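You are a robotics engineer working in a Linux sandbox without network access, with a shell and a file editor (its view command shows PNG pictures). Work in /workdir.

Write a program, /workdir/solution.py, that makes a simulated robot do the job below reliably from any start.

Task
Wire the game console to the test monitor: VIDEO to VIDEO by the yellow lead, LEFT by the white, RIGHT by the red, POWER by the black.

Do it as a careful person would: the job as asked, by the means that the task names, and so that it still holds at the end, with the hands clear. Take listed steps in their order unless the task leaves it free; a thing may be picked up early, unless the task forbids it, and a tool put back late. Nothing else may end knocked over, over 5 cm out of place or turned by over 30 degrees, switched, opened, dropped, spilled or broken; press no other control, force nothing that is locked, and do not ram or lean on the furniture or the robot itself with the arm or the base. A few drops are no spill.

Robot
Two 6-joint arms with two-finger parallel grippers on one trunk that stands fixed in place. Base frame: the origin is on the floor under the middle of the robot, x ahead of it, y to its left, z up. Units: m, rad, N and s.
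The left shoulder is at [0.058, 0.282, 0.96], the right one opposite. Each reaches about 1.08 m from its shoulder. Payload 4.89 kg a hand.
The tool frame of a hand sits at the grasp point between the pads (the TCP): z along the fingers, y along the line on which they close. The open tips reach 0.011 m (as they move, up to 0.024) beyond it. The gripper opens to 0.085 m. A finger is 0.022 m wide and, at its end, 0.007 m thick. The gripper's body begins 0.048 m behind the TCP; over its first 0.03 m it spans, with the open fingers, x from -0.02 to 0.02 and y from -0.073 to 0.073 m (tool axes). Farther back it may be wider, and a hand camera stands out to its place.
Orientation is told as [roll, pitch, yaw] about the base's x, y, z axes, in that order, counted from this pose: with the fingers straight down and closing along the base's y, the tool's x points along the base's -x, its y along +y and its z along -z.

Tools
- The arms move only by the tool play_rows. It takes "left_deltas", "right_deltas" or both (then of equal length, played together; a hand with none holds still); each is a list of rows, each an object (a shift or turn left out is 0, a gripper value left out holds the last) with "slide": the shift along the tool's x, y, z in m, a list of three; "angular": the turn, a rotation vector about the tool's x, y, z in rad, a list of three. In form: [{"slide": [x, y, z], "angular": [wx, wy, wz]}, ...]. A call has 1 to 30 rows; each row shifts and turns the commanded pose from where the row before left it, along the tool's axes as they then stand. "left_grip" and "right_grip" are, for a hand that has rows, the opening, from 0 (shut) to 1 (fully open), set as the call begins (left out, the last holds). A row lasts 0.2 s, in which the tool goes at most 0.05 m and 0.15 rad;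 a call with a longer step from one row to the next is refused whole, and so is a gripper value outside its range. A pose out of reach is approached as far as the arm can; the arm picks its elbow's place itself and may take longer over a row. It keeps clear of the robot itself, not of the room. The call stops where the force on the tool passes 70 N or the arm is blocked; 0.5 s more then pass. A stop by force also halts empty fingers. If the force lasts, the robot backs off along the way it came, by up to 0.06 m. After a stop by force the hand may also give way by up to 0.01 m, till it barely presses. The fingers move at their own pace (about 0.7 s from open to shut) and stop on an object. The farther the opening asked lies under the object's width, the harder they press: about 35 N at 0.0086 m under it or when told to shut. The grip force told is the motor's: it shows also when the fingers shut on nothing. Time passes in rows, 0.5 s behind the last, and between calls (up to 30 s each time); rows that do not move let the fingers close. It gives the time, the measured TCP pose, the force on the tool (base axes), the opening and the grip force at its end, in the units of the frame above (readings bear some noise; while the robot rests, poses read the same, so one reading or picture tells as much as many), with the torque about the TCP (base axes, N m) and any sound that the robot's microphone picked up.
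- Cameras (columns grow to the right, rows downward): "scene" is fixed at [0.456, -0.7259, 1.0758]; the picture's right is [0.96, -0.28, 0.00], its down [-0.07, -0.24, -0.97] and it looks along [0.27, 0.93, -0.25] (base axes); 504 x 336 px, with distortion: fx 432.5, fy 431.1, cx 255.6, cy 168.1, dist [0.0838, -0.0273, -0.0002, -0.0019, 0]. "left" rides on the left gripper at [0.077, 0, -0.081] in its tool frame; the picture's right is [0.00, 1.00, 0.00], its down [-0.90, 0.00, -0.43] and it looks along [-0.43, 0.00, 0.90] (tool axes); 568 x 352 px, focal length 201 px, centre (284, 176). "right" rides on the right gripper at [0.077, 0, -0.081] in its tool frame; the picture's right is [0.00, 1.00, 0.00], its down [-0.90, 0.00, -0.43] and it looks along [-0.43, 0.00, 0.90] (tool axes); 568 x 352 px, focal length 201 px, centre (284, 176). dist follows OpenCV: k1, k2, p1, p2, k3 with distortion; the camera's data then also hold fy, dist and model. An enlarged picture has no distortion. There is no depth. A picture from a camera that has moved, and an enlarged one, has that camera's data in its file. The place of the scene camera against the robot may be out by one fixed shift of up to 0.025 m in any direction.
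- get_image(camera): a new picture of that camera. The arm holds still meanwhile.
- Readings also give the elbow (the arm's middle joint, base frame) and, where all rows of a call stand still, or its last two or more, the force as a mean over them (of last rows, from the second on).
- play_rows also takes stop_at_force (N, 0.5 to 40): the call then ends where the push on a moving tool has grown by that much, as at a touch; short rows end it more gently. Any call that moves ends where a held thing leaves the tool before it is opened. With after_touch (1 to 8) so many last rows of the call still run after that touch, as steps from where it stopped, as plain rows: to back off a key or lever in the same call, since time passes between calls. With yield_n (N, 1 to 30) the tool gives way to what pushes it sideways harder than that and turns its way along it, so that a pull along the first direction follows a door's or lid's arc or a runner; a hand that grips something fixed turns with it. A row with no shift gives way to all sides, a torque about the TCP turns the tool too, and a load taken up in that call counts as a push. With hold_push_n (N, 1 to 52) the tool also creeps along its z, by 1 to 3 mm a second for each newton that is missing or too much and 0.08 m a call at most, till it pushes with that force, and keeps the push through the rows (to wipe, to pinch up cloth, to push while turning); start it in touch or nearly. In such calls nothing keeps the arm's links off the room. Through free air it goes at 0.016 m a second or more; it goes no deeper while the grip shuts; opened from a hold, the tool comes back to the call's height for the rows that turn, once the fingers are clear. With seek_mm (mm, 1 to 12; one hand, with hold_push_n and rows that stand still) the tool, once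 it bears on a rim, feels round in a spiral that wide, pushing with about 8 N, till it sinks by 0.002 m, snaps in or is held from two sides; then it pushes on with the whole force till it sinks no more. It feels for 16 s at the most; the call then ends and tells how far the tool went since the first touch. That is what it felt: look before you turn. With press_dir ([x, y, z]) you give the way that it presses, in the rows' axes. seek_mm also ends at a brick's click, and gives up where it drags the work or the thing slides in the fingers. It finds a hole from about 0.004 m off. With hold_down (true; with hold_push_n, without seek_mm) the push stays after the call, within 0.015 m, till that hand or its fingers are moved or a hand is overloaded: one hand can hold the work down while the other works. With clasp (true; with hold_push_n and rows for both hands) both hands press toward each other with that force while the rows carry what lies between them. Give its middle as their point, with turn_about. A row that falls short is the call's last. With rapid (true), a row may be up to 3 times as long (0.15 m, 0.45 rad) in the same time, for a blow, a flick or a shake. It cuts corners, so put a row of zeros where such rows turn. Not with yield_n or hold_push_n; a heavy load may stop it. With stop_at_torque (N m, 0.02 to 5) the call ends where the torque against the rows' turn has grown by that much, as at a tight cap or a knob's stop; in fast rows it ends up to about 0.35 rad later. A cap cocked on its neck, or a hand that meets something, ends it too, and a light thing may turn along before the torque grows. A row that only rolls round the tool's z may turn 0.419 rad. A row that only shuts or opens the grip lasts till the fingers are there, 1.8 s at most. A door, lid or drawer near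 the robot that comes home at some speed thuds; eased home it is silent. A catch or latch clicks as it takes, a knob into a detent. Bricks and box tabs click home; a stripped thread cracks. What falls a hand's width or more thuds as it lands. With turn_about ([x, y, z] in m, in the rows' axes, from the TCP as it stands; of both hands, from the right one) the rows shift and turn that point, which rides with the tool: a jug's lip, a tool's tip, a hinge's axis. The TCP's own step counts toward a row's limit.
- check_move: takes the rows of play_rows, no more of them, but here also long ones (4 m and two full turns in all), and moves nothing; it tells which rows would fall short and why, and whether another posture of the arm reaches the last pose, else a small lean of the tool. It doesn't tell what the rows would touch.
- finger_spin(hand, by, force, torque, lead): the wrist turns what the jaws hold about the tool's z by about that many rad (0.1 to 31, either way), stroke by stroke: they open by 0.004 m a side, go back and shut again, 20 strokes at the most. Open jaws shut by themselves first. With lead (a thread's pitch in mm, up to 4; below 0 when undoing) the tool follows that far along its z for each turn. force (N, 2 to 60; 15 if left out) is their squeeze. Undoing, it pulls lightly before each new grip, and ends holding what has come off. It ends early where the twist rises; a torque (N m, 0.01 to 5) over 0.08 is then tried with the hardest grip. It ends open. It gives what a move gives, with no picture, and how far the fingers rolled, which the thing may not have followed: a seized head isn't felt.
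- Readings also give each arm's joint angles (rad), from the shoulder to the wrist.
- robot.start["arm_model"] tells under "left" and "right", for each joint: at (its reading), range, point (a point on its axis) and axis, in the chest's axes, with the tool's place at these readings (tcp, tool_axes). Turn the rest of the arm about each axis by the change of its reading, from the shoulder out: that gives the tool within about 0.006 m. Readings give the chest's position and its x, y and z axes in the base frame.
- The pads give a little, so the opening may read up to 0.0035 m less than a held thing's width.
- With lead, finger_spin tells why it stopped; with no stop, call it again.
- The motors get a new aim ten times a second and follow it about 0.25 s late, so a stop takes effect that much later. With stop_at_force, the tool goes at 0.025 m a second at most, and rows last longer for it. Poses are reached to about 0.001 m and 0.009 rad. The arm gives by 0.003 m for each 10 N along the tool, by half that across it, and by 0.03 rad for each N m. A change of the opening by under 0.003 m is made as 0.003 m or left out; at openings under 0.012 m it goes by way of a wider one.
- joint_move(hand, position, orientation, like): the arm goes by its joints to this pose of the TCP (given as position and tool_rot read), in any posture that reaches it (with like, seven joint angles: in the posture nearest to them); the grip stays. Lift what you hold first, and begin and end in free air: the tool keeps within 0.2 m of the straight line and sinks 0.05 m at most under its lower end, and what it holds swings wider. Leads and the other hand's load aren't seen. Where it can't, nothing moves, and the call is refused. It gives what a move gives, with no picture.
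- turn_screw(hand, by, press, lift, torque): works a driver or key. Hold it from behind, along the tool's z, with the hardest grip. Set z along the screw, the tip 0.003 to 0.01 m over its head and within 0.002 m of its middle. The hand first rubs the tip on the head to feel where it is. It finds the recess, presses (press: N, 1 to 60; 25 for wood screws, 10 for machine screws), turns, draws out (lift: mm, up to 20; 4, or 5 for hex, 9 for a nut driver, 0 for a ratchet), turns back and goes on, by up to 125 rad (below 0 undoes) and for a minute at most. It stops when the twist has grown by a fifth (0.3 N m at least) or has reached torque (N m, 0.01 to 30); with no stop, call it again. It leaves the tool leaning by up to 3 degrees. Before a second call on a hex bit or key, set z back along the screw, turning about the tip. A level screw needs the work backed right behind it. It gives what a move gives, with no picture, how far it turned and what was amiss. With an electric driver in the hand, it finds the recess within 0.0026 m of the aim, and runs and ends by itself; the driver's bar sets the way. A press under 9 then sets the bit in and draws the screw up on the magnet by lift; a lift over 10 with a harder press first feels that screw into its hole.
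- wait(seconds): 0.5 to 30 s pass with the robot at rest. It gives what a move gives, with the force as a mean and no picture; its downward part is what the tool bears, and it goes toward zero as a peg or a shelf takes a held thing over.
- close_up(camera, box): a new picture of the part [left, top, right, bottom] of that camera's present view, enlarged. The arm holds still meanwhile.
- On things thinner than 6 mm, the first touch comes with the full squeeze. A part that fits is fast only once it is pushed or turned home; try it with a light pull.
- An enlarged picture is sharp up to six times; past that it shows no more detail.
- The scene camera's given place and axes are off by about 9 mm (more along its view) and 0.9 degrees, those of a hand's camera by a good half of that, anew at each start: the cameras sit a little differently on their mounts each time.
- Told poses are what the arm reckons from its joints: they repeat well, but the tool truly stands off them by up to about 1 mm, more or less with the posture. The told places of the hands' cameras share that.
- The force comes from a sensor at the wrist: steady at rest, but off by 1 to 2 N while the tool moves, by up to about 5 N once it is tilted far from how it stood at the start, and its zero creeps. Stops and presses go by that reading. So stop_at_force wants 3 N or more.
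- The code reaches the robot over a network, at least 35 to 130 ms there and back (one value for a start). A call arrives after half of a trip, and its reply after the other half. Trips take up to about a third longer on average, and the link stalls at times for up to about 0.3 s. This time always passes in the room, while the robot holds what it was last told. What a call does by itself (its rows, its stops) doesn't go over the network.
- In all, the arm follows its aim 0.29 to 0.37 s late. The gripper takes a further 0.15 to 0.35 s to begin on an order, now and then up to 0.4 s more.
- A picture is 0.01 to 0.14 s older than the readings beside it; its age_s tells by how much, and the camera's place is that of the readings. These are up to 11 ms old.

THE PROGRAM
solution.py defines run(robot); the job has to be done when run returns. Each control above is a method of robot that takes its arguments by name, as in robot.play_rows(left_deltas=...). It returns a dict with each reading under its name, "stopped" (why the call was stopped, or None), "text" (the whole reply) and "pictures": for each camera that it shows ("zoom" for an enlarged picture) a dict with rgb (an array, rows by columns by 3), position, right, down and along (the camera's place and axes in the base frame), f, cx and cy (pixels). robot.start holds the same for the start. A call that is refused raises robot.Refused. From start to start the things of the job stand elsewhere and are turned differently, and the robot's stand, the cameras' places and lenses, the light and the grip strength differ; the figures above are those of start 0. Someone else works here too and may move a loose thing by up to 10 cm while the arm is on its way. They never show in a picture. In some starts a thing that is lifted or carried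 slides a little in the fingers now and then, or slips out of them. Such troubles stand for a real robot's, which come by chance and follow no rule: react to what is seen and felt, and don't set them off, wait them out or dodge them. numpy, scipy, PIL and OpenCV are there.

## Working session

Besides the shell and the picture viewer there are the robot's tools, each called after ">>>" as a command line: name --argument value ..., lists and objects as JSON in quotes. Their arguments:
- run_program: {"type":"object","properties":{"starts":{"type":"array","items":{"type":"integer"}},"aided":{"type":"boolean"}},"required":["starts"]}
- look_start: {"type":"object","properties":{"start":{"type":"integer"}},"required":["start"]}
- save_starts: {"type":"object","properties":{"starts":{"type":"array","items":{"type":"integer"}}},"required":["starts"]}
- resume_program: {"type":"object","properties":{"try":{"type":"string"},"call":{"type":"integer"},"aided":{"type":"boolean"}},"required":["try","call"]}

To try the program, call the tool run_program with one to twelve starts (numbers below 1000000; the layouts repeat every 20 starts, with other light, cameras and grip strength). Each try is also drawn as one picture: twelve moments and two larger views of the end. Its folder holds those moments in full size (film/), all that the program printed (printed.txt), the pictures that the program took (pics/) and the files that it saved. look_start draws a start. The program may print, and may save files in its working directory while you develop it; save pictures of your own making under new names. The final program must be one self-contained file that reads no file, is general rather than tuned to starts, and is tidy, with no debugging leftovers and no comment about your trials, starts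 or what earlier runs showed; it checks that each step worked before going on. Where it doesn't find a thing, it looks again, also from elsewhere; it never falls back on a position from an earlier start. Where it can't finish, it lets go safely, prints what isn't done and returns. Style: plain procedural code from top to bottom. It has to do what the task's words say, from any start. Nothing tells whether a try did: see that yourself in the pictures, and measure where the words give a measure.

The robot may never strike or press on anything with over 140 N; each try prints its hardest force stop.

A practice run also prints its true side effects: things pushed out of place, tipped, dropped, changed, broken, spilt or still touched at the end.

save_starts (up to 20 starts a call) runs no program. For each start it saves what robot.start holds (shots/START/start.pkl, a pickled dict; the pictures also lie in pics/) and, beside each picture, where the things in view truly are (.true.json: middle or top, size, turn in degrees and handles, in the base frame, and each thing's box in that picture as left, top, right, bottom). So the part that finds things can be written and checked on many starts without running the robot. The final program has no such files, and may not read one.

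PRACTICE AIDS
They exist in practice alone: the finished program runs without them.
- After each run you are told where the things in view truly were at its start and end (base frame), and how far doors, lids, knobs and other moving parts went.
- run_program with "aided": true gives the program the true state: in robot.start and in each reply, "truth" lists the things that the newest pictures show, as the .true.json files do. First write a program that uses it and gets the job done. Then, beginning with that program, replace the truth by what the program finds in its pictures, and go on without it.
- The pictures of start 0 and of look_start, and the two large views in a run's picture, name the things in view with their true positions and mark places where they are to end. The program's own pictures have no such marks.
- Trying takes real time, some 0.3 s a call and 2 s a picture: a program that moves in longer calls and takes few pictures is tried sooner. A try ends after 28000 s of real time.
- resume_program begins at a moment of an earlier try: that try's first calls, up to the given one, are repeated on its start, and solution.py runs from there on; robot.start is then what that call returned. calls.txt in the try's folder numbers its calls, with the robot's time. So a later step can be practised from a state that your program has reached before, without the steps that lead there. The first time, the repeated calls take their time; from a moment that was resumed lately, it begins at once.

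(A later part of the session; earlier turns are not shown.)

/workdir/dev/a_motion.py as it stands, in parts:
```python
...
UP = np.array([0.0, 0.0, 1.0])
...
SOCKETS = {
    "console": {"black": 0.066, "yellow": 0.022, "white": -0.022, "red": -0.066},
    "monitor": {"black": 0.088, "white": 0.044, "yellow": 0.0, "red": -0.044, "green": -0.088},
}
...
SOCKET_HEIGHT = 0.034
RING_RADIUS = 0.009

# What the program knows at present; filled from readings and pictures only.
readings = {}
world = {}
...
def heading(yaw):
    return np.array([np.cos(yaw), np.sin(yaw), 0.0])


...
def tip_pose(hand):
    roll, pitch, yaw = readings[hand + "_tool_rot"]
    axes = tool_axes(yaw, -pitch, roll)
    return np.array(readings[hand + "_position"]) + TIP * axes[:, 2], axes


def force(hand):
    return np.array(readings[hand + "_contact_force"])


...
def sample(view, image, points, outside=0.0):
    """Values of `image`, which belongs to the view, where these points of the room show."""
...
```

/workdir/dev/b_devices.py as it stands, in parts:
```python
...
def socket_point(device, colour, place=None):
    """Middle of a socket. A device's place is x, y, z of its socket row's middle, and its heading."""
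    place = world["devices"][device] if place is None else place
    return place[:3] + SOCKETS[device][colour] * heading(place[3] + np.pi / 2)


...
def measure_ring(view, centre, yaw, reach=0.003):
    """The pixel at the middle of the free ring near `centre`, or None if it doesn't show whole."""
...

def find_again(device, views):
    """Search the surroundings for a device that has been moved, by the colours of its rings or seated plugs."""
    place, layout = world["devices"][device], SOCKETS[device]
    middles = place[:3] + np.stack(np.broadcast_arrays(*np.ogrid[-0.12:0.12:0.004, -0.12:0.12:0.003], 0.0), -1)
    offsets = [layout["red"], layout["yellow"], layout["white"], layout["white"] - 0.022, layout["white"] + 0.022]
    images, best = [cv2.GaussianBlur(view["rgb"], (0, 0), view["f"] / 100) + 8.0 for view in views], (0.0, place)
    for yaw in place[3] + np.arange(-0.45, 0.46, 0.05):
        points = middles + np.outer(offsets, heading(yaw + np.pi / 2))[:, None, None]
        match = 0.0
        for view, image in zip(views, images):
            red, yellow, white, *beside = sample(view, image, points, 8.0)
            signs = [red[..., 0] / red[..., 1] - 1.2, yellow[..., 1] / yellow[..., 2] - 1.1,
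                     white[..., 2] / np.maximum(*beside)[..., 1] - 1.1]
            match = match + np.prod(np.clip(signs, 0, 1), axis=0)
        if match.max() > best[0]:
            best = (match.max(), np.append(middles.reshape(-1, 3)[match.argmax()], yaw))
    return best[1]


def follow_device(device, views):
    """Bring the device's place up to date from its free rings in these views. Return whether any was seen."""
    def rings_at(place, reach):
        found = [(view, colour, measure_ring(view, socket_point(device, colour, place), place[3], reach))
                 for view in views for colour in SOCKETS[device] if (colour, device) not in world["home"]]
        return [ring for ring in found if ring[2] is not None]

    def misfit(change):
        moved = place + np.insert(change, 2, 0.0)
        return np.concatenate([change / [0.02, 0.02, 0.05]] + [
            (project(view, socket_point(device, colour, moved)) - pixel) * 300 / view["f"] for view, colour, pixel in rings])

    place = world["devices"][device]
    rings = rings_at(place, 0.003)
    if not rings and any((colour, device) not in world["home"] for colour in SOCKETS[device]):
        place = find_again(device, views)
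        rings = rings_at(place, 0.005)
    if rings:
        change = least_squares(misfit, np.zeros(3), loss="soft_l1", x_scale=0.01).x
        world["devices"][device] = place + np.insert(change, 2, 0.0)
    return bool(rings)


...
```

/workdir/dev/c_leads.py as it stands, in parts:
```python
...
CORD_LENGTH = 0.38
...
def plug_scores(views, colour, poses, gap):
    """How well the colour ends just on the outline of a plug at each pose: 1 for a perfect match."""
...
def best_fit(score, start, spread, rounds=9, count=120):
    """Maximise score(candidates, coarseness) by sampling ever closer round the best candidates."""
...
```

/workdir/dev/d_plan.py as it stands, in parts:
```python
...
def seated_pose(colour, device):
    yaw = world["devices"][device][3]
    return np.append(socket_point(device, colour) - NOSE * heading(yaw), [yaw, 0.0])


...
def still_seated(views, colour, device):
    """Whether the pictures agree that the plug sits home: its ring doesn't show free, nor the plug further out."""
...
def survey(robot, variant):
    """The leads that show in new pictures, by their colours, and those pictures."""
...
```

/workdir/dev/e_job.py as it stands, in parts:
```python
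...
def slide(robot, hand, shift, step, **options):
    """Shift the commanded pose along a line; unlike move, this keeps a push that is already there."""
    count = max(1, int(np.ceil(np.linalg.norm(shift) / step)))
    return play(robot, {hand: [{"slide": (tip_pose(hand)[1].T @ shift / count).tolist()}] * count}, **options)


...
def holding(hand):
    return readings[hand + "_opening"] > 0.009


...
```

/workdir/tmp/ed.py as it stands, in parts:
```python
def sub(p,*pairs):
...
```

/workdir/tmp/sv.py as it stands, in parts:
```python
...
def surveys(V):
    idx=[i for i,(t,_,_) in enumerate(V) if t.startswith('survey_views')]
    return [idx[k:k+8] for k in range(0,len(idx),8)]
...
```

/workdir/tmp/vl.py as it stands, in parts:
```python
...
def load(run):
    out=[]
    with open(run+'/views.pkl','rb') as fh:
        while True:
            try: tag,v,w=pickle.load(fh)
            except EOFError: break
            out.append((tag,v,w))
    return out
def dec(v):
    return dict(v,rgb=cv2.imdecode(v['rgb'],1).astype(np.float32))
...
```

```bash
cd /workdir; cat dev/d_plan.py
```

```text
# ---------------------------------------------------------------- the survey

def seated_pose(colour, device):
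    yaw = world["devices"][device][3]
    return np.append(socket_point(device, colour) - NOSE * heading(yaw), [yaw, 0.0])


def plug_tail(pose):
    return pose[:3] + TAIL * plug_axis(pose)


def survey_views(robot, variant):
    """Pictures of the bench from four places; `variant` picks other places."""
    middle, views = bench_middle(), []
    aside = (0.0, 0.04, -0.04)[variant % 3]
    for back, out, height, zoom in ((0.22, 0.15, 0.2, 1.5), (0.14, 0.27, 0.21, 1.6)):
        move_both(robot, {h: [(middle + [-back, SIDE[h] * out + aside, height], tool_axes(0, 0))] for h in HANDS},
                  {h: FULL_OPENING for h in HANDS}, settle=1)
        views += [look_at(robot, hand, middle + [-0.2, y, 0.0], zoom) for hand in HANDS for y in (-0.22, 0.22)]
    return views


def still_seated(views, colour, device):
    """Whether the pictures agree that the plug sits home: its ring doesn't show free, nor the plug further out."""
    pose = seated_pose(colour, device)
    if sum(measure_ring(view, socket_point(device, colour), pose[3]) is not None for view in views) > 1:
        return False
    gaps = np.arange(-0.002, 0.0141, 0.001)
    scores = plug_scores(views, colour, pose - np.outer(gaps, np.append(heading(pose[3]), [0, 0])), 0.0012)
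    print("      seat", colour, device, round(gaps[scores.argmax()], 3), round(scores.max(), 2), round(scores[gaps < 0.0025].max(), 2))
    return scores.max() < scores[gaps < 0.0025].max() + 0.08


def survey(robot, variant):
    """The leads that show in new pictures, by their colours, and those pictures."""
    views = survey_views(robot, variant)
    for device in SOCKETS:
        follow_device(device, views)
    views = [add_colour_maps(view) for view in views]
    world["home"] = {socket for socket in world["home"] if still_seated(views, *socket)}
    chart = build_chart(views)
    leads = {}
    for colour in COLOURS:
        seated = {device: seated_pose(colour, device) for device in SOCKETS if (colour, device) in world["home"]}
        leads[colour] = find_lead(views, chart, colour, seated)
    return {colour: lead for colour, lead in leads.items() if lead}, views


# ---------------------------------------------------------------- room for the fingers

FAR_END = {"monitor": "console", "console": "monitor"}
PLUG_OPENINGS = (0.022, 0.0175)
CORD_OPENING = 0.014


def cord_from(lead, device):
    return lead["cord"] if device == "monitor" else lead["cord"][::-1]


def plug_beads(pose):
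    """The plug as a row of balls: x, y, z, radius."""
    along = np.arange(-0.02, 0.029, 0.004)
    radii = np.interp(along, [-0.022, -0.012, 0.012, 0.016], [0.003, PLUG_RADIUS, PLUG_RADIUS, 0.002])
    return np.column_stack([pose[:3] + along[:, None] * plug_axis(pose), radii])


def cord_beads(cord):
    return np.column_stack([cord, np.full(len(cord), CORD_RADIUS)])


def obstacles(leads, colour, device, skip):
    """All leads as balls, but for one plug and the first `skip` points of its cord."""
    beads = [plug_beads(leads[colour][FAR_END[device]]), cord_beads(cord_from(leads[colour], device)[skip:])]
    for lead in (lead for other, lead in leads.items() if other != colour):
        beads += [plug_beads(lead["monitor"]), plug_beads(lead["console"]), cord_beads(lead["cord"])]
    return np.vstack(beads)


def finger_room(tip, axes, opening, beads):
    """The least gap between these balls and the way of the fingers along their own axis to `tip`."""
    x, y, z = ((beads[:, :3] - tip) @ axes).T
    gaps = np.column_stack([np.abs(x) - 0.011, np.abs(y) - opening / 2 - 0.0075 + 0.13 * np.minimum(z, 0), z - 0.004])
    return (np.linalg.norm(np.maximum(gaps, 0), axis=1) + np.minimum(gaps.max(1), 0) - beads[:, 3]).min()


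WRIST_BOX = box_corners((-0.05, 0.05), (-0.055, 0.055), (-0.2, -0.3))
GRIPPER_POINTS = np.vstack([filled(box) for box in gripper_boxes(PLUG_OPENINGS[0]) + [WRIST_BOX]])


def clear_of_devices(tip, axes):
    """Whether the gripper at this pose touches neither a device nor a plug that sits in one."""
    points = tip + GRIPPER_POINTS @ axes.T
    for device, place in world["devices"].items():
        depth, width, height = DEVICE_SIZE[device]
        x, y, z = Rotation.from_euler("z", -place[3]).apply(points - place[:3]).T
        inside = (x > -0.004) & (x < depth) & (np.abs(y) < width / 2 + 0.004) & (z < height - SOCKET_HEIGHT + 0.004)
        for colour in (c for c, d in world["home"] if d == device):
            inside |= (x > -0.036) & (x < 0) & (np.abs(y - SOCKETS[device][colour]) < 0.009) & (z < 0.009)
        if inside.any():
            return False
    return True


def hand_for(poses):
    """The nearer of the hands that reach all these poses, or None."""
    nearer = "left" if np.mean([tip[1] for tip, _ in poses]) > world["chest"][1] else "right"
    return next((h for h in (nearer, OTHER[nearer]) if all(can_reach(h, *pose) for pose in poses)), None)


def plug_grasp(pose, along=0.0):
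    """Tip and tool axes that take the plug by its body, `along` ahead of its middle."""
    tip = pose[:3] + along * plug_axis(pose) - 0.0007 * UP
    lean = np.clip(LEAN + pose[4] + 0.4 * min(abs(pose[4]), 0.15), 0.0, 0.65)
    tip[2] = max(tip[2], world["table"] + 0.0006 + 0.011 * np.sin(lean))
    return tip, tool_axes(pose[3], lean)


def best_plug_grasp(pose, beads):
    """(room, along, opening) of the grasp of the plug's body that keeps clearest of these balls."""
    options = [(finger_room(*plug_grasp(pose, along), opening, beads), along, opening)
               for opening in PLUG_OPENINGS for along in (0.0, -0.003, 0.002, -0.006)]
    return max(options, key=lambda option: min(option[0], 0.003))


def fenced_in(leads, colour, device, point, margin=0.0):
    """Whether the point lies inside the bow of a wired lead that doesn't also span the plug's socket."""
    goal = socket_point(device, colour)[1]
    for other, lead in leads.items():
        wired = all((other, d) in world["home"] for d in SOCKETS)
        if wired and not lead["monitor"][1] < goal < lead["console"][1]:
            bow = np.vstack([socket_point("monitor", other), lead["cord"], socket_point("console", other)])
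            if cv2.pointPolygonTest(bow[:, :2].astype(np.float32), (float(point[0]), float(point[1])), True) > -margin:
                return True
    return False


def likely_cord(near, far):
    """About where a cord comes to lie between a seated plug and one at the pose `far`."""
    t = np.linspace(0, 1, 60)[:, None]
    for handle in np.arange(0.03, 0.26, 0.01):
        a, d = plug_tail(near), plug_tail(far)
        b, c = a - handle * heading(near[3]), d - handle * heading(far[3])
        curve = (1 - t) ** 3 * a + 3 * t * (1 - t) ** 2 * b + 3 * t ** 2 * (1 - t) * c + t ** 3 * d
        if np.linalg.norm(np.diff(curve, axis=0), axis=1).sum() > CORD_LENGTH:
            break
    curve[:, 2] = world["table"] + 0.015
    return curve


# ---------------------------------------------------------------- choosing the next step

def loose_ends(leads):
    return [(colour, device) for colour in leads for device in SOCKETS if (colour, device) not in world["home"]]


def keeps_ends_uncrossed(leads, colour, device):
    """A plug that passed the other plug of its lead would wind a loop into the cord."""
    lead_by = socket_point(device, colour)[1] - leads[colour][FAR_END[device]][1]
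    return lead_by > 0.03 if device == "console" else lead_by < -0.03


def drags_other_plug(leads, colour, device):
    far = leads[colour][FAR_END[device]]
    span = np.linalg.norm(plug_tail(seated_pose(colour, device)) - plug_tail(far))
    return (colour, FAR_END[device]) not in world["home"] and span > 0.29


def plugs_covered(leads, colour, device):
    """How many other loose plugs the cord would cover with this plug in its socket."""
    beads = cord_beads(likely_cord(seated_pose(colour, device), leads[colour][FAR_END[device]]))
    rooms = [best_plug_grasp(leads[c][d], beads)[0] for c, d in loose_ends(leads) if c != colour]
    return sum(np.clip(1 - room / 0.015, 0, 1) for room in rooms)


def is_free(leads, colour, device):
    """Whether the plug can be taken by its body as it lies."""
    pose = leads[colour][device]
    room, along, _ = best_plug_grasp(pose, obstacles(leads, colour, device, 8))
    grasp = plug_grasp(pose, along)
    return (room > 0 and abs(pose[4]) < 0.5 and abs(wrap(pose[3])) < 1.9 and clear_of_devices(*grasp)
            and hand_for([grasp]) is not None and not fenced_in(leads, colour, device, pose[:3]))


def next_end(leads):
    """The loose plug to see to next: of the leads in the middle first, then of the outer ones."""
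    def cost(end):
        colour, device = end
        return (10 * (colour in ("white", "yellow")) + 20 * (not keeps_ends_uncrossed(leads, *end))
                + 5 * (drags_other_plug(leads, *end) and keeps_ends_uncrossed(leads, colour, FAR_END[device]))
                + 1.5 * (not is_free(leads, *end)) + plugs_covered(leads, *end)
                + 0.3 * (colour == "yellow") + 0.7 * world["misses"].get(end, 0))

    return min(loose_ends(leads), key=cost, default=None)


def resting_place(leads, colour, device, wanted):
    """The pose nearest to `wanted` where the plug can lie flat, clear of the other leads, and be taken again."""
    beads = obstacles(leads, colour, device, len(leads[colour]["cord"]))
    middle, far = bench_middle(), plug_tail(leads[colour][FAR_END[device]])
    places = []
    for x in middle[0] - np.arange(0.08, 0.231, 0.015):
        for y in wanted[1] + np.arange(-0.09, 0.091, 0.015):
            pose = np.array([x, y, world["table"] + PLUG_RADIUS, wanted[3], 0.0])
            under = np.linalg.norm(plug_beads(pose)[:, None, :2] - beads[:, :2], axis=2).min() - 0.008
            room = min(under, finger_room(*plug_grasp(pose), PLUG_OPENINGS[0], beads))
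            places.append((np.linalg.norm(pose[:2] - wanted[:2]) - 8 * min(room, 0.015)
                           + 5 * max(np.linalg.norm(plug_tail(pose) - far) - 0.27, 0)
                           + fenced_in(leads, colour, device, pose[:3], 0.02), pose))
    return min(places, key=lambda place: place[0])[1]


def cord_grasps(leads, colour, device):
    """The best few places to take the plug's cord from above: (cost, cord left beyond it, tip, axes)."""
    cord, grasps = cord_from(leads[colour], device), []
    for k in range(3, len(cord) - 15):
        forward = cord[k - 2] - cord[k + 2]
        yaw = np.arctan2(forward[1], forward[0])
        axes = tool_axes(yaw if abs(yaw) < 1.7 else wrap(yaw + np.pi), 0.0)
        tip = np.append(cord[k, :2], max(world["table"] + 0.0005, cord[k, 2] - 0.007))
        room = finger_room(tip, axes, CORD_OPENING, obstacles(leads, colour, device, k + 8))
        if room > -0.003 and clear_of_devices(tip, axes) and tip[0] > bench_middle()[0] - 0.275:
            grasps.append((0.002 * k + 25 * max(0.005 - room, 0), k, tip, axes))
    chosen = []
    for grasp in sorted(grasps, key=lambda grasp: grasp[0]):
        if len(chosen) < 5 and all(abs(grasp[1] - other[1]) > 3 for other in chosen):
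            chosen.append(grasp)
    return [(cost, (len(cord) - k) * CORD_STEP, tip, axes) for cost, k, tip, axes in chosen]


def plan_pull(leads, colour, device):
    """(hand, grasp, end): where to take the cord and where to pull it, so that its plug comes to lie free."""
    lead, panel = leads[colour], bench_middle()[0]
    pose, far = lead[device], plug_tail(lead[FAR_END[device]])
    anchored = (colour, FAR_END[device]) in world["home"]
    around = obstacles(leads, colour, device, len(lead["cord"]))
    yaw = wrap(pose[3])
    plans = []
    for cost, rest, tip, axes in cord_grasps(leads, colour, device):
        for turn in np.unique(np.clip([0.0, -0.5, 0.5, -yaw], -1.2, 1.2)):
            spin = Rotation.from_euler("z", turn).as_matrix()
            for distance in np.arange(0.03, 0.131, 0.02):
                for way in np.arange(-np.pi, np.pi, np.pi / 8):
                    end = tip + distance * heading(way)
                    moved = np.append(end + spin @ (pose[:3] - tip), [yaw + turn, 0.0])
                    moved[2] = world["table"] + PLUG_RADIUS
                    taut = np.linalg.norm(end - far) > max(0.8 * rest, np.linalg.norm(tip - far))
                    if not 0.06 < panel - moved[0] < 0.23 or panel - end[0] < 0.075 or anchored and taut:
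                        continue
                    room = finger_room(*plug_grasp(moved), PLUG_OPENINGS[0], around)
                    path = min(finger_room(tip + share * (end - tip), axes, 0.004, around) for share in (0.25, 0.5, 0.75, 1))
                    slant = (1 + np.cos(way - yaw)) * (0.02 + 0.3 * (CORD_LENGTH - rest))
                    overhang = max(panel - lead["cord"][:, 0].min() + tip[0] - end[0] - 0.3, 0) * (not anchored)
                    total = (cost + distance + slant + 1.5 * overhang - 10 * min(room, 0.016) - 10 * min(path, 0.002)
                             + 0.04 * abs(turn) + 0.2 * max(abs(yaw + turn) - 0.9, 0)
                             + 0.3 * fenced_in(leads, colour, device, moved[:3], 0.025))
                    plans.append((total, (tip, axes), (end, spin @ axes)))
    for _, grasp, end in sorted(plans, key=lambda plan: plan[0])[:60]:
        hand = hand_for([grasp, end]) if clear_of_devices(*end) else None
        if hand:
            return hand, grasp, end
    return None
```

```bash
cd /workdir; cat dev/e_job.py dev/z_dev.py
```

```text
# ---------------------------------------------------------------- handling

def backed_off(pose, distance):
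    tip, axes = pose
    return tip - distance * axes[:, 2], axes


def raised(pose, height):
    """The pose with its tip at this height over the bench."""
    return np.append(pose[0][:2], world["table"] + height), pose[1]


def slide(robot, hand, shift, step, **options):
    """Shift the commanded pose along a line; unlike move, this keeps a push that is already there."""
    count = max(1, int(np.ceil(np.linalg.norm(shift) / step)))
    return play(robot, {hand: [{"slide": (tip_pose(hand)[1].T @ shift / count).tolist()}] * count}, **options)


def reach_in(robot, hand, pose, opening, furthest_y):
    """Take one hand to a pose over the bench while the other makes room for work as far over as `furthest_y`."""
    other, middle = OTHER[hand], bench_middle()
    y = SIDE[other] * max(SIDE[other] * tip_pose(other)[0][1], SIDE[other] * furthest_y + 0.4)
    aside = np.array([middle[0] - 0.2, y, middle[2] + 0.22])
    move_both(robot, {hand: [pose], other: [(aside, tool_axes(0, 0))]}, {hand: opening}, settle=1)


def let_go(robot, hand, opening=PLUG_OPENINGS[0]):
    set_opening(robot, hand, opening)
    clear = backed_off(tip_pose(hand), 0.06)
    above = raised(clear, 0.13)
    above[0][0] = min(above[0][0], bench_middle()[0] - 0.1)
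    move(robot, hand, [clear, above], step=0.03)


def seat_console(robot):
    """Ease the light console back against the rail behind it, so that it stands firm under a plug's push."""
    place = world["devices"]["console"]
    inward, axes = heading(place[3]), tool_axes(place[3])
    front = (place[:3] - 0.018 * inward, axes)
    hand = hand_for([front, (place[:3] + 0.02 * inward, axes)]) or "left"
    reach_in(robot, hand, backed_off(front, 0.06), 0.076, place[1])
    move(robot, hand, [front], step=0.03)
    slide(robot, hand, 0.09 * inward, 0.003, stop_at_force=24)
    touch = tip_pose(hand)[0]
    move(robot, hand, [(touch - 0.015 * inward, axes), (touch + [-0.08, 0.0, 0.04], axes)], settle=1)
    follow_device("console", [look_at(robot, hand, touch + 0.008 * inward, 2.0)])
    world["seat"] = world["devices"]["console"].copy()
    print("seated", place, world["seat"], touch)


def take_plug(robot, hand, leads, views, colour, device, goal_y):
    """Look closely at the plug and grip it. Return how it sits in the fingers, or None."""
    pose, beads = leads[colour][device], obstacles(leads, colour, device, 8)
    _, along, opening = best_plug_grasp(pose, beads)
    furthest = min(pose[1], goal_y) if hand == "left" else max(pose[1], goal_y)
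    reach_in(robot, hand, backed_off(plug_grasp(pose, along), 0.06), opening, furthest)
    close = add_colour_maps(look_at(robot, hand, pose[:3], 3.5), 0.002)
    pose, _ = fit_plug([close] * 3 + views, colour, pose, [0.001, 0.001, 0.001, 0.05, 0.05])
    seen = plug_scores([close], colour, pose[None], 0.0012)[0]
    print("   close look", pose, round(seen, 2))
    if seen < 0.3:
        return None
    if pose[2] < world["table"] + PLUG_RADIUS + 0.0025 and abs(pose[4]) < 0.12:
        pose[2], pose[4] = world["table"] + PLUG_RADIUS, 0.0
    grasp = plug_grasp(pose, along)
    move(robot, hand, [backed_off(grasp, 0.018)], step=0.025)
    move(robot, hand, [grasp], step=0.005, stop_at_force=6)
    if np.linalg.norm(tip_pose(hand)[0] - grasp[0]) < 0.003:
        set_opening(robot, hand, 0.0)
        if abs(readings[hand + "_opening"] - 0.0119) < 0.0009:
            tip, axes = tip_pose(hand)
            centre, axis = np.array([pose[:3] - tip, plug_axis(pose)]) @ axes @ plug_frame(LEAN).T
            return np.array([centre[0], 0.0, centre[2], np.arctan2(axis[2], axis[0])])
    let_go(robot, hand, opening)
    return None


def holding(hand):
    return readings[hand + "_opening"] > 0.009


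def carrying_pose(held, pose):
    """The tool pose that puts the held plug's pin where it would be at this level pose."""
    axes = tool_axes(pose[3], np.clip(LEAN - held[3], 0.38, 0.7))
    pin = held[:3] @ plug_frame(LEAN) + 0.026 * plug_frame(LEAN - held[3])[0]
    return pose[:3] + 0.026 * heading(pose[3]) - axes @ pin, axes


def lift(hand, height):
    """Poses that draw the held plug back, out of a socket or from under a cord on its pin, and then up."""
    tip, axes = tip_pose(hand)
    in_socket = tip[0] > bench_middle()[0] - 0.035 and tip[2] > world["table"] + 0.025
    clear = (tip - [0.025, 0.0, 0.0], axes) if in_socket else backed_off((tip, axes), 0.025)
    above = raised(clear, max(height, clear[0][2] - world["table"]))
    above[0][0] = min(above[0][0], bench_middle()[0] - 0.075)
    return [clear, above]


def lay_down(robot, hand, held, pose):
    """Carry the held plug to a pose on the bench."""
    down = carrying_pose(held, pose)
    down[0][2] = max(down[0][2], world["table"] + 0.0065)
    move(robot, hand, lift(hand, 0.055) + [raised(down, 0.05), raised(down, 0.018)], step=0.025)
    move(robot, hand, [down], step=0.005, stop_at_force=5)


def pull_free(robot, leads, colour, device):
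    """Draw a plug that can't be taken as it lies to a free place, by its cord."""
    plan = plan_pull(leads, colour, device)
    print("   pull", None if plan is None else (plan[0], plan[1][0], plan[2][0]))
    if plan is None:
        return False
    hand, grasp, end = plan
    ys = (grasp[0][1], end[0][1])
    reach_in(robot, hand, backed_off(grasp, 0.06), CORD_OPENING, min(ys) if hand == "left" else max(ys))
    close = add_colour_maps(look_at(robot, hand, grasp[0], 3.5), 0.002)
    across = grasp[0] + 0.002 * UP + np.outer(np.linspace(-0.006, 0.006, 25), grasp[1][:, 1])
    print("   cord seen", sample(close, close[colour], across[None]).round(1))
    if sample(close, close[colour], across[None]).max() < 0.2:
        return False
    move(robot, hand, [backed_off(grasp, 0.012)], step=0.025)
    move(robot, hand, [grasp], step=0.003, stop_at_force=5)
    set_opening(robot, hand, 0.0)
    if 0.001 < readings[hand + "_opening"] < 0.0055:
        move(robot, hand, [backed_off(grasp, 0.004), backed_off(end, 0.004), raised(end, 0.003)], step=0.015)
    let_go(robot, hand, CORD_OPENING)
    return True


def push_home(robot, hand, home, inward):
    """Push the held plug toward its socket until it snaps in or is stopped. Return whether it snapped."""
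    world["sounds"] = ""
    for limit in (18, 18, 23):
        short = (home - tip_pose(hand)[0]) @ inward
        stopped = slide(robot, hand, max(short + 0.004, 0.004) * inward, 0.0015, stop_at_force=limit)
        short = (home - tip_pose(hand)[0]) @ inward
        print("   push short", round(short, 4), force(hand), world["sounds"], bool(stopped))
        if "snap" in world["sounds"] or stopped and short > 0.0085 or not holding(hand):
            break
    return "snap" in world["sounds"] and "pop" not in world["sounds"]


def plug_in(robot, hand, held, colour, device):
    """Carry the held plug to its socket and push it home. Return whether that worked; the hand still holds it."""
    seat = seated_pose(colour, device)
    tip, axes = carrying_pose(held, seat)
    trailing = heading(seat[3] + (np.pi / 2 if device == "monitor" else -np.pi / 2))
    lookout = raised((tip - 0.055 * heading(seat[3]) + 0.04 * trailing, axes), 0.078)
    if move(robot, hand, lift(hand, 0.06) + [lookout], step=0.025, settle=1) or not holding(hand):
        return False
    before = socket_point(device, colour)
    print("   rings", follow_device(device, [look_at(robot, hand, socket_point(device, colour), 3.0)]), socket_point(device, colour) - before)
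    seat, pin, slack = seated_pose(colour, device), PIN[colour][0], 0.002
    inward, across = heading(seat[3]), heading(seat[3] + np.pi / 2)
    for aside, above in ((0, 0), (0, 0), (0, 1), (0, -1), (1, 0), (-1, 0), (0, 2), (0, -2)):
        for _ in range(3):
            fitted, fit = fit_held(look_at(robot, hand, tip_pose(hand)[0], 5.0), held, slack)
            print("   held", held * [1e3, 1e3, 1e3, 57.3], fitted * [1e3, 1e3, 1e3, 57.3], round(fit, 2))
            held[:] = fitted if fit > 0.5 else held
            home, axes = carrying_pose(held, seat)
            home += 0.001 * (aside * across + above * UP)
            front = home - (pin + 0.005) * inward
            error = front - tip_pose(hand)[0]
            if not holding(hand) or abs(LEAN - held[3] - 0.54) > 0.22:
                return False
            if np.linalg.norm(error - (error @ inward) * inward) < 0.0005:
                break
            move(robot, hand, [(front - 0.004 * inward, axes), (front, axes)], step=0.02, settle=1)
        print("   front error", tip_pose(hand)[0] - front)
        if push_home(robot, hand, home, inward):
            slide(robot, hand, min(force(hand) @ inward + 2.0, 0.0) / 3000 * inward, 0.005)
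            return True
        ahead = (home - tip_pose(hand)[0]) @ inward - pin + 0.0007
        if abs(ahead) < 0.005:
            held[[0, 2]] += ahead * np.array([1.0, -0.5])
            slack = 0.0007
        slide(robot, hand, front - tip_pose(hand)[0] + min(force(hand) @ inward, 0.0) / 3000 * inward, 0.005)
    return False


def see_to(robot, leads, views, colour, device):
    """One step toward getting this plug into its socket. Return whether the step worked."""
    pose, misses = leads[colour][device], world["misses"].get((colour, device), 0)
    if not is_free(leads, colour, device) and misses % 4 < 3 or misses % 4 == 2:
        return pull_free(robot, leads, colour, device) and misses % 4 != 2
    seat, onward = seated_pose(colour, device), 1.0 if device == "console" else -1.0
    halfway = socket_point(FAR_END[device], colour) + [-0.21, 0.11 * onward, 0.0]
    rest = resting_place(leads, colour, device, np.append(halfway, 0.5 * onward))
    hand = hand_for([plug_grasp(pose), plug_grasp(seat)])
    relay = hand is None or drags_other_plug(leads, colour, device) and onward * (rest[1] - pose[1]) > 0.04
    if relay:
        hand = hand_for([plug_grasp(pose), plug_grasp(rest)])
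    print("  ", "relay" if relay else "direct", hand, pose, rest)
    held = take_plug(robot, hand, leads, views, colour, device, (rest if relay else seat)[1]) if hand else None
    if held is None:
        return False
    if not relay and plug_in(robot, hand, held, colour, device):
        world["home"].add((colour, device))
    elif holding(hand):
        lay_down(robot, hand, held, rest if relay else resting_place(leads, colour, device, seat - [0.19, 0, 0, 0, 0]))
    let_go(robot, hand)
    return relay or (colour, device) in world["home"]


def run(robot):
    begin(robot)
    world.update(home=set(), misses={})
    if not (find_devices(robot) and calibrate(robot)):
        print("Not done: the sockets of the console and the monitor weren't found; no lead is wired.")
        return
    seat_console(robot)
    variant = 0
    for _ in range(22):
        leads, views = survey(robot, variant)
        end = next_end(leads)
        print("survey", len(world["home"]), [(c, d[0], is_free(leads, c, d)) for c, d in loose_ends(leads)], "->", end)
        world["leads"] = leads
        if len(world["home"]) == 8:
            break
        if np.linalg.norm((world["devices"]["console"] - world["seat"]) * [1, 0, 0, 0.1]) > 0.004:
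            seat_console(robot)
        elif end is None or not see_to(robot, leads, views, *end):
            world["misses"][end] = world["misses"].get(end, 0) + 1
            variant += 1
    for colour in COLOURS:
        for device in SOCKETS:
            if (colour, device) not in world["home"]:
                print(f"Not done: the {colour} lead isn't plugged into the {device}.")


# ---- development wrapper
import pickle as _pickle, time as _time, copy as _copy
_views = []
_take = take_view
def take_view(robot, hand, centre=None, zoom=1.0):
    v = _take(robot, hand, centre, zoom)
    import inspect
    tag = "/".join(f.function for f in inspect.stack()[1:4] if f.function not in ("look_at", "run", "_run0"))
    v["id"] = len(_views)
    _views.append(0)
    with open("views.pkl", "ab") as fh:
        _pickle.dump((tag, dict(v, rgb=cv2.imencode(".png", v["rgb"].astype(np.uint8))[1]), _copy.deepcopy({k: x for k, x in world.items() if k != "maps"})), fh)
    return v
_run0 = run
class _Proxy:
    def __init__(self, robot):
        self._r = robot; self.start = robot.start; self.Refused = robot.Refused; self.n = 0; self.fh = open("calls.log", "w")
    def __getattr__(self, name):
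        f = getattr(self._r, name)
        def call(**kw):
            r = f(**kw); self.n += 1
            import inspect
            who = "<".join(x.function for x in inspect.stack()[1:6] if x.function not in ("play", "move", "run", "_run0", "take_view", "<module>"))
            line = f"{self.n} t={r.get('time_s')} v={len(_views)} {name} {who} " + str({k: (len(v) if 'deltas' in k else np.round(v, 3).tolist()) for k, v in kw.items() if k not in ('box', 'camera')})
            if name == "play_rows":
                for h in HANDS:
                    if h + "_deltas" in kw:
                        ro = r[h + "_tool_rot"]; ax = tool_axes(ro[2], -ro[1], ro[0])
                        line += f" | {h} {np.round(np.array(r[h + '_position']) + TIP * ax[:, 2], 4).tolist()} {ro} F{r[h + '_contact_force']} o{r[h + '_opening']}"
                line += " " + " ".join(l[:90] for l in r["text"].split("\n") if not l.startswith(("left", "right", "time_s", "chest")))
            if "truth" in r:
                with open("truth.pkl", "ab") as fh: _pickle.dump((len(_views), r["truth"]), fh)
            self.fh.write(line + "\n"); self.fh.flush()
            return r
        return call
def run(robot):
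    t = _time.time()
    np.set_printoptions(precision=4, suppress=True, linewidth=200)
    _run0(_Proxy(robot))
    print("real", round(_time.time() - t), "cpu", round(_time.process_time()))
```

```bash
cd /workdir; cat tmp/t8.py; cat tmp/sv.py; cat tmp/ed.py; cat tmp/vl.py; ls runs; cat mk.sh
```

```text
import sys; sys.path.insert(0,'tmp')
from sv import *
import sv
for run,ks in (('runs/008_start6',(0,4,6,9,11,12,13)),('runs/008_start3',(8,9,10))):
    V=load(run); S=surveys(V)
    for k in ks:
        t=time.time(); leads,views=resurvey(V,S[k]); t1=time.time(); e=next_end(leads)
        print(run,k,list(leads),[(c,d[0],leads[c][d][:2].round(2).tolist(),bool(is_free(leads,c,d))) for c,d in loose_ends(leads)],e,round(t1-t,1))
        if e and not is_free(leads,*e):
            p=plan_pull(leads,*e); print('   ',p and (p[0],p[1][0],p[2][0],np.arctan2(*(-p[2][1].T@p[1][1])[[1,0],0]*-1)),round(time.time()-t1,1))
    for d in SOCKETS:
        true=world['devices'][d].copy(); world['devices'][d]=true+[-0.04,0.06,0,0.1]; t=time.time(); print(d,find_again(d,views)-true,time.time()-t); world['devices'][d]=true
# python3 tmp/sv.py RUN [survey numbers]: top views (first survey picture pair) with the traces of the current code
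import sys,time,json; sys.path.insert(0,'tmp')
from vl import *
exec(''.join(open(f'dev/{n}.py').read() for n in ('a_motion','b_devices','c_leads','d_plan','e_job')))
np.set_printoptions(precision=4,suppress=True,linewidth=200)
def surveys(V):
    idx=[i for i,(t,_,_) in enumerate(V) if t.startswith('survey_views')]
    return [idx[k:k+8] for k in range(0,len(idx),8)]
def resurvey(V,ids):
    global survey_views
    world.clear(); world.update(V[ids[0]][2])
    survey_views=lambda r,v:[dec(V[i][1]) for i in ids]
    return survey(None,0)
def topview(views,z=0.006,res=0.0012):
    m=bench_middle(); x=m[0]+0.01-np.arange(0,0.36,res); y=m[1]+0.42-np.arange(0,0.82,res)
    P=np.stack(np.broadcast_arrays(x[:,None],y[None],m[2]+z),-1)
    im=np.zeros(P.shape); best=np.full(P.shape[:2],9.)
    for v in views:
        d=np.linalg.norm(P[...,:2]-v['position'][:2],axis=-1)+9*(sample(v,v['seen'],P)<0.99)+0.3*(v['position'][0]>m[0]-0.26)
        k=d<best; im[k]=sample(v,v['rgb'],P)[k]; best=np.minimum(best,d)
    return np.ascontiguousarray(im.clip(0,255).astype(np.uint8)),lambda p:np.stack([(y[0]-p[...,1])/res,(x[0]-p[...,0])/res],-1).round().astype(np.int32)
PAL={'yellow':(255,140,0),'red':(255,0,255),'black':(0,90,255),'white':(0,200,0)}
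def draw(leads,views):
    im,px=topview(views)
    for c,l in leads.items():
        for p in px(l['cord'][::2]): im[np.clip(p[1],0,im.shape[0]-1),np.clip(p[0],0,im.shape[1]-1)]=PAL[c]; cv2.circle(im,tuple(map(int,p)),1,PAL[c],-1)
        for d in SOCKETS:
            if (c,d) not in world['home']:
                a=px(l[d][:3]); b=px(l[d][:3]+0.035*plug_axis(l[d])); cv2.arrowedLine(im,tuple(map(int,a)),tuple(map(int,b)),PAL[c],1)
    return im
if __name__=='__main__':
    V=load(sys.argv[1]); S=surveys(V); ks=[int(a) for a in sys.argv[2:]] or range(len(S)); ims=[]
    for k in ks:
        leads,views=resurvey(V,S[k]); ims.append(draw(leads,views))
    mont(ims,2,labels=[f'{k}:{S[k][0]}' for k in ks])
def sub(p,*pairs):
    s=open(p).read()
    for a,b in pairs:
        if isinstance(a,tuple):
            i=s.index(a[0]); j=s.index(a[1],i) if a[1] else len(s); s=s[:i]+b+s[j:]
        else:
            assert s.count(a)==1,(p,a,s.count(a)); s=s.replace(a,b)
    open(p,'w').write(s)
import pickle, cv2, numpy as np
def load(run):
    out=[]
    with open(run+'/views.pkl','rb') as fh:
        while True:
            try: tag,v,w=pickle.load(fh)
            except EOFError: break
            out.append((tag,v,w))
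    return out
def dec(v):
    return dict(v,rgb=cv2.imdecode(v['rgb'],1).astype(np.float32))
def mont(ims,cols,sc=1.0,out='tmp/m.png',labels=None):
    h=max(i.shape[0] for i in ims); w=max(i.shape[1] for i in ims); o=[]
    for k,i in enumerate(ims):
        c=np.zeros((h,w,3),np.uint8); i=np.clip(i,0,255).astype(np.uint8)
        c[:i.shape[0],:i.shape[1]]=i[...,::-1] if i.ndim==3 else i[...,None]
        if sc!=1: c=cv2.resize(c,None,fx=sc,fy=sc,interpolation=cv2.INTER_AREA if sc<1 else cv2.INTER_CUBIC)
        if labels: cv2.putText(c,str(labels[k]),(3,14),0,0.5,(0,255,0),1)
        o.append(c)
    while len(o)%cols: o.append(np.zeros_like(o[0]))
    cv2.imwrite(out,np.vstack([np.hstack(o[i:i+cols]) for i in range(0,len(o),cols)]))
if __name__=='__main__':
    import sys
    V=load(sys.argv[1]); ids=[int(a) for a in sys.argv[4:]]
    mont([dec(V[i][1])['rgb'] for i in ids],int(sys.argv[2]),float(sys.argv[3]),labels=ids)
002_start0
003_start0
004_start0
005_start0
005_start6
006_start0
006_start6
007_start11
007_start13
007_start16
007_start17
007_start18
007_start3
007_start6
007_start7
008_start3
008_start6
#!/bin/sh
cd /workdir && cat dev/a_motion.py dev/b_devices.py dev/c_leads.py dev/d_plan.py dev/e_job.py dev/z_dev.py > solution.py && python3 -c "import solution"
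```

```bash
cd /workdir; cat > tmp/p1.py <<'EOF'
import sys; sys.path.insert(0,'tmp')
from ed import sub
sub('dev/b_devices.py',(('def find_again','def follow_device'),'''def find_again(device, views):
    """Search the surroundings for a device that has been moved, by the upper arcs of its rings, which no plug hides."""
    place, angles = world["devices"][device], np.linspace(0.2, np.pi - 0.2, 5)
    middles = np.array([[SOCKETS[device][colour]] for colour in ("red", "yellow", "white")])
    facing = [(view, np.log(cv2.GaussianBlur(view["rgb"], (0, 0), view["f"] / 300) + 8.0)) for view in views
              if sample(view, view["rgb"], place[None, None, :3], -1.0).min() >= 0]

    def score(changes, coarse):
        radii = RING_RADIUS + np.array([-1.0, 1.0])[:, None, None] * (0.0015 + 0.002 * coarse)
        across, upward = middles + radii * np.cos(angles), radii * np.sin(angles) + 0 * middles
        left = np.column_stack([-np.sin(place[3] + changes[:, 2]), np.cos(place[3] + changes[:, 2]), 0 * changes[:, 2]])
        points = place[:3] + changes * [1, 1, 0] + across.reshape(-1, 1, 1) * left + upward.reshape(-1, 1, 1) * UP
        match = np.zeros(len(changes))
        for view, image in facing:
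            inside, outside = sample(view, image, points, 2.0).reshape(2, 3, 5, -1, 3)
            red, yellow, white = inside - outside
            signs = [red[..., 0] - red[..., 1], yellow[..., 1] - yellow[..., 2], white[..., 2]]
            match += np.prod(np.sqrt(np.maximum(signs, 0)).mean(1), axis=0)
        return match

    grids = [np.mgrid[-0.12:0.12:0.003, -0.12:0.12:0.003, yaw:yaw + 1].reshape(3, -1).T for yaw in np.arange(-0.45, 0.46, 0.06)]
    scores = np.concatenate([score(grid, 1.0) for grid in grids])
    change, _ = best_fit(score, np.vstack(grids)[scores.argmax()], [0.002, 0.002, 0.04])
    return place + np.insert(change, 2, 0.0)


'''))
sub('dev/d_plan.py',(('def still_seated','def survey(robot'),'''def seat_doubt(views, colour, device):
    """How much better the pictures show the plug some way out of its socket than home; 1 if its ring shows free."""
    pose = seated_pose(colour, device)
    if sum(measure_ring(view, socket_point(device, colour), pose[3]) is not None for view in views) > 1:
        return 1.0
    gaps = np.arange(-0.001, 0.0161, 0.001)
    scores = plug_scores(views, colour, pose - np.outer(gaps, np.append(heading(pose[3]), [0, 0])), 0.0012)
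    print("      seat", colour, device, round(gaps[scores.argmax()], 3), round(scores.max(), 2), round(scores[gaps > 0.0065].max() - scores[gaps < 0.0045].max(), 2))
    return scores[gaps > 0.0065].max() - scores[gaps < 0.0045].max()


'''),
('''    world["home"] = {socket for socket in world["home"] if still_seated(views, *socket)}
''','''    doubts = {socket: seat_doubt(views, *socket) for socket in world["home"]}
    limit = np.clip(max(doubts.values(), default=0), 0.0, 0.15) if "pop" in world["sounds"] else 0.15
    world.update(sounds="", home={socket for socket, doubt in doubts.items() if doubt < limit})
'''),
('''        for turn in np.unique(np.clip([0.0, -0.5, 0.5, -yaw], -1.2, 1.2)):
''','''        widest = np.interp(CORD_LENGTH - rest, [0.06, 0.15], [1.2, 0.0])
        for turn in np.unique(np.clip([0.0, -0.5, 0.5, -yaw], -widest, widest)):
'''))
sub('dev/e_job.py',(('    world["sounds"] = ""\n    for limit','def plug_in'),'''    earlier = len(world["sounds"])
    for limit in (18, 18, 23):
        short = (home - tip_pose(hand)[0]) @ inward
        stopped = slide(robot, hand, max(short + 0.004, 0.004) * inward, 0.0015, stop_at_force=limit)
        short, heard = (home - tip_pose(hand)[0]) @ inward, world["sounds"][earlier:]
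        print("   push short", round(short, 4), force(hand), heard, bool(stopped))
        if "snap" in heard or stopped and short > 0.0085 or not holding(hand):
            break
    return "snap" in heard and "pop" not in heard


'''))
EOF
python3 tmp/p1.py; ./mk.sh; python3 tmp/t8.py
```

```text
runs/008_start6 0 ['yellow', 'red', 'black', 'white'] [('yellow', 'c', [0.65, -0.08], True), ('yellow', 'm', [0.6, -0.13], True), ('red', 'c', [0.62, 0.04], True), ('red', 'm', [0.64, -0.03], True), ('black', 'c', [0.6, 0.15], True), ('black', 'm', [0.6, 0.08], True), ('white', 'c', [0.63, 0.3], True), ('white', 'm', [0.6, 0.25], True)] ('red', 'console') 4.0
      seat red console 0.001 0.8 -0.34
      seat red monitor 0.004 0.71 -0.17
      seat black monitor 0.001 0.84 -0.37
      seat black console 0.003 0.49 -0.14
runs/008_start6 4 ['yellow', 'red', 'black', 'white'] [('yellow', 'c', [0.65, -0.08], False), ('yellow', 'm', [0.6, -0.13], True), ('white', 'c', [0.63, 0.3], True), ('white', 'm', [0.6, 0.25], False)] ('white', 'monitor') 4.2
    ('left', array([0.561 , 0.2655, 0.7408]), array([0.5333, 0.277 , 0.7408]), np.float64(0.4980368012736425)) 0.9
      seat red console 0.003 0.78 -0.34
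      seat red monitor 0.006 0.53 -0.02
      seat black monitor 0.0 0.85 -0.42
      seat black console 0.002 0.53 -0.21
runs/008_start6 6 ['yellow', 'red', 'black', 'white'] [('yellow', 'c', [0.59, -0.03], False), ('yellow', 'm', [0.53, -0.09], True), ('white', 'c', [0.63, 0.3], True), ('white', 'm', [0.6, 0.25], False)] ('yellow', 'console') 2.6
    ('right', array([0.5059, 0.0077, 0.7408]), array([ 0.5326, -0.057 ,  0.7408]), np.float64(-0.5000000000000001)) 0.9
      seat red console 0.001 0.81 -0.36
      seat red monitor 0.004 0.7 -0.18
      seat black monitor 0.0 0.72 -0.33
      seat black console 0.002 0.37 -0.05
runs/008_start6 9 ['yellow', 'red', 'black', 'white'] [('yellow', 'c', [0.48, 0.06], True), ('yellow', 'm', [0.52, -0.08], True), ('white', 'c', [0.63, 0.3], True), ('white', 'm', [0.6, 0.25], False)] ('yellow', 'monitor') 2.0
      seat red monitor 0.004 0.66 -0.11
      seat yellow monitor 0.003 0.74 -0.14
      seat white console 0.003 0.49 -0.12
      seat red console 0.001 0.83 -0.34
      seat black console 0.001 0.41 -0.15
      seat black monitor 0.002 0.77 -0.34
runs/008_start6 11 ['yellow', 'red', 'black', 'white'] [('yellow', 'c', [0.49, 0.08], True), ('white', 'm', [0.61, 0.24], False)] ('yellow', 'console') 2.4
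      seat red monitor 0.004 0.69 -0.17
      seat yellow monitor 0.003 0.76 -0.14
      seat white console 0.003 0.45 -0.1
      seat red console 0.0 0.67 -0.24
      seat black console 0.002 0.31 -0.06
      seat black monitor 0.0 0.76 -0.37
      seat yellow console 0.006 0.39 -0.04
runs/008_start6 12 ['yellow', 'red', 'black', 'white'] [('white', 'm', [0.61, 0.24], False)] ('white', 'monitor') 2.6
    ('left', array([0.5043, 0.1582, 0.7408]), array([0.4548, 0.2077, 0.7408]), np.float64(-3.0533824531925094e-18)) 0.4
      seat red monitor 0.004 0.75 -0.2
      seat yellow monitor 0.004 0.81 -0.17
      seat red console 0.0 0.56 -0.15
      seat black console 0.006 0.25 0.01
      seat black monitor 0.002 0.75 -0.35
      seat yellow console 0.006 0.39 0.01
runs/008_start6 13 ['yellow', 'red', 'black', 'white'] [('white', 'c', [0.52, 0.18], False), ('white', 'm', [0.61, 0.16], False)] ('white', 'monitor') 2.6
    ('left', array([0.4721, 0.1663, 0.7408]), array([0.4721, 0.2363, 0.7408]), np.float64(0.5000000000000001)) 1.2
console [-0.     -0.0003  0.      0.012 ] 1.4230761528015137
monitor [-0.0107 -0.0006  0.     -0.2253] 2.172386646270752
      seat red monitor 0.003 0.61 -0.17
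      seat white console 0.002 0.55 -0.13
      seat red console 0.001 0.69 -0.28
      seat black console 0.0 0.62 -0.31
      seat white monitor 0.001 0.58 -0.21
      seat black monitor 0.001 0.64 -0.28
runs/008_start3 8 ['yellow', 'red', 'black', 'white'] [('yellow', 'c', [0.63, -0.02], True), ('yellow', 'm', [0.77, -0.25], True)] ('yellow', 'monitor') 1.9
      seat red monitor 0.003 0.65 -0.17
      seat white console 0.006 0.37 -0.02
      seat red console 0.002 0.58 -0.19
      seat black console 0.001 0.4 -0.12
      seat white monitor 0.001 0.55 -0.19
      seat black monitor 0.0 0.67 -0.31
      seat yellow console 0.004 0.48 -0.07
runs/008_start3 9 ['yellow', 'red', 'black', 'white'] [('yellow', 'm', [0.73, -0.1], False)] ('yellow', 'monitor') 1.7
    ('left', array([0.7284, 0.1533, 0.7507]), array([0.7399, 0.1811, 0.7507]), np.float64(1.6195777911218783e-17)) 0.1
      seat red monitor 0.002 0.61 -0.25
      seat yellow monitor 0.003 0.63 -0.17
      seat white console 0.004 0.37 -0.05
      seat red console 0.002 0.53 -0.18
      seat black console 0.002 0.44 -0.14
      seat white monitor 0.001 0.43 -0.12
      seat black monitor 0.001 0.69 -0.32
      seat yellow console 0.005 0.41 -0.03
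runs/008_start3 10 ['yellow', 'red', 'black', 'white'] [] None 1.4
console [-0.0018  0.0001  0.      0.0026] 1.4848132133483887
monitor [-0.0023 -0.0006  0.     -0.0028] 2.0632128715515137
```

```bash
cd /workdir; cat > tmp/p1.py <<'EOF'
import sys; sys.path.insert(0,'tmp')
from ed import sub
sub('dev/b_devices.py',
('''    middles = np.array([[SOCKETS[device][colour]] for colour in ("red", "yellow", "white")])
''','''    middles = np.array(list(SOCKETS[device].values()))[:, None]
    tints = np.array([RING_TINTS[colour] for colour in SOCKETS[device]])
'''),
(('            inside, outside = sample(view, image, points, 2.0)','        return match'),
'''            inside, outside = sample(view, image, points, 2.0).reshape(2, len(tints), len(angles), -1, 3)
            signs = np.einsum("rapc,rc->rap", inside - outside, tints)
            match += np.prod(0.1 + np.sqrt(np.maximum(signs, 0)).mean(1), axis=0)
'''))
sub('dev/a_motion.py',('RING_RADIUS = 0.009\n','''RING_RADIUS = 0.009
RING_TINTS = {"red": (1, -1, 0), "yellow": (0, 1, -1), "green": (-1, 1, 0), "white": (0, 0, 1), "black": (0, 0, 1)}
'''))
EOF
python3 tmp/p1.py; ./mk.sh; cat > tmp/t9.py <<'EOF'
import sys; sys.path.insert(0,'tmp')
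from sv import *
for run,ks in (('runs/008_start6',(0,4,9,12,13)),('runs/008_start3',(0,3,8,10))):
    V=load(run); S=surveys(V)
    for k in ks:
        world.clear(); world.update(V[S[k][0]][2]); views=[dec(V[i][1]) for i in S[k]]
        for d in SOCKETS:
            true=world['devices'][d].copy(); world['devices'][d]=true+[-0.04,0.06,0,0.1]; t=time.time(); print(k,d,find_again(d,views)-true,round(time.time()-t,1)); world['devices'][d]=true
EOF
python3 tmp/t9.py
```

```text
0 console [ 0.0002 -0.0003  0.      0.0023] 3.2
0 monitor [ 0.0021 -0.0005  0.      0.0137] 4.4
4 console [-0.0002 -0.0007  0.     -0.0016] 2.5
4 monitor [-0.0002  0.0001  0.     -0.0024] 4.3
9 console [0.0009 0.0004 0.     0.0006] 2.1
9 monitor [ 0.005   0.0007  0.     -0.0532] 4.5
12 console [-0.0099 -0.0003  0.      0.0004] 2.2
12 monitor [ 0.0052  0.0002  0.     -0.0744] 4.4
13 console [-0.0102 -0.0006  0.     -0.0017] 2.2
13 monitor [ 0.0047  0.0001  0.     -0.0464] 4.5
0 console [-0.0034  0.0009  0.     -0.0029] 2.7
0 monitor [ 0.0014 -0.0005  0.      0.0151] 4.1
3 console [-0.0027  0.0004  0.      0.0029] 2.7
3 monitor [-0.0016  0.0004  0.     -0.0071] 4.0
8 console [-0.0023  0.      0.      0.0015] 2.2
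8 monitor [0.0015 0.     0.     0.0152] 3.6
10 console [-0.0018 -0.      0.      0.0027] 2.1
10 monitor [-0.0022 -0.0002  0.     -0.004 ] 3.7
```

```bash
cd /workdir; cat > tmp/p1.py <<'EOF'
import sys; sys.path.insert(0,'tmp')
from ed import sub
sub('dev/b_devices.py',
('''        place = find_again(device, views)
''','''        found = find_again(device, views)
        place = found if np.linalg.norm((found - place) * [0.5, 1, 0, 0.05]) > 0.004 else place
'''))
EOF
python3 tmp/p1.py; ./mk.sh
```

```text
(no output)
```

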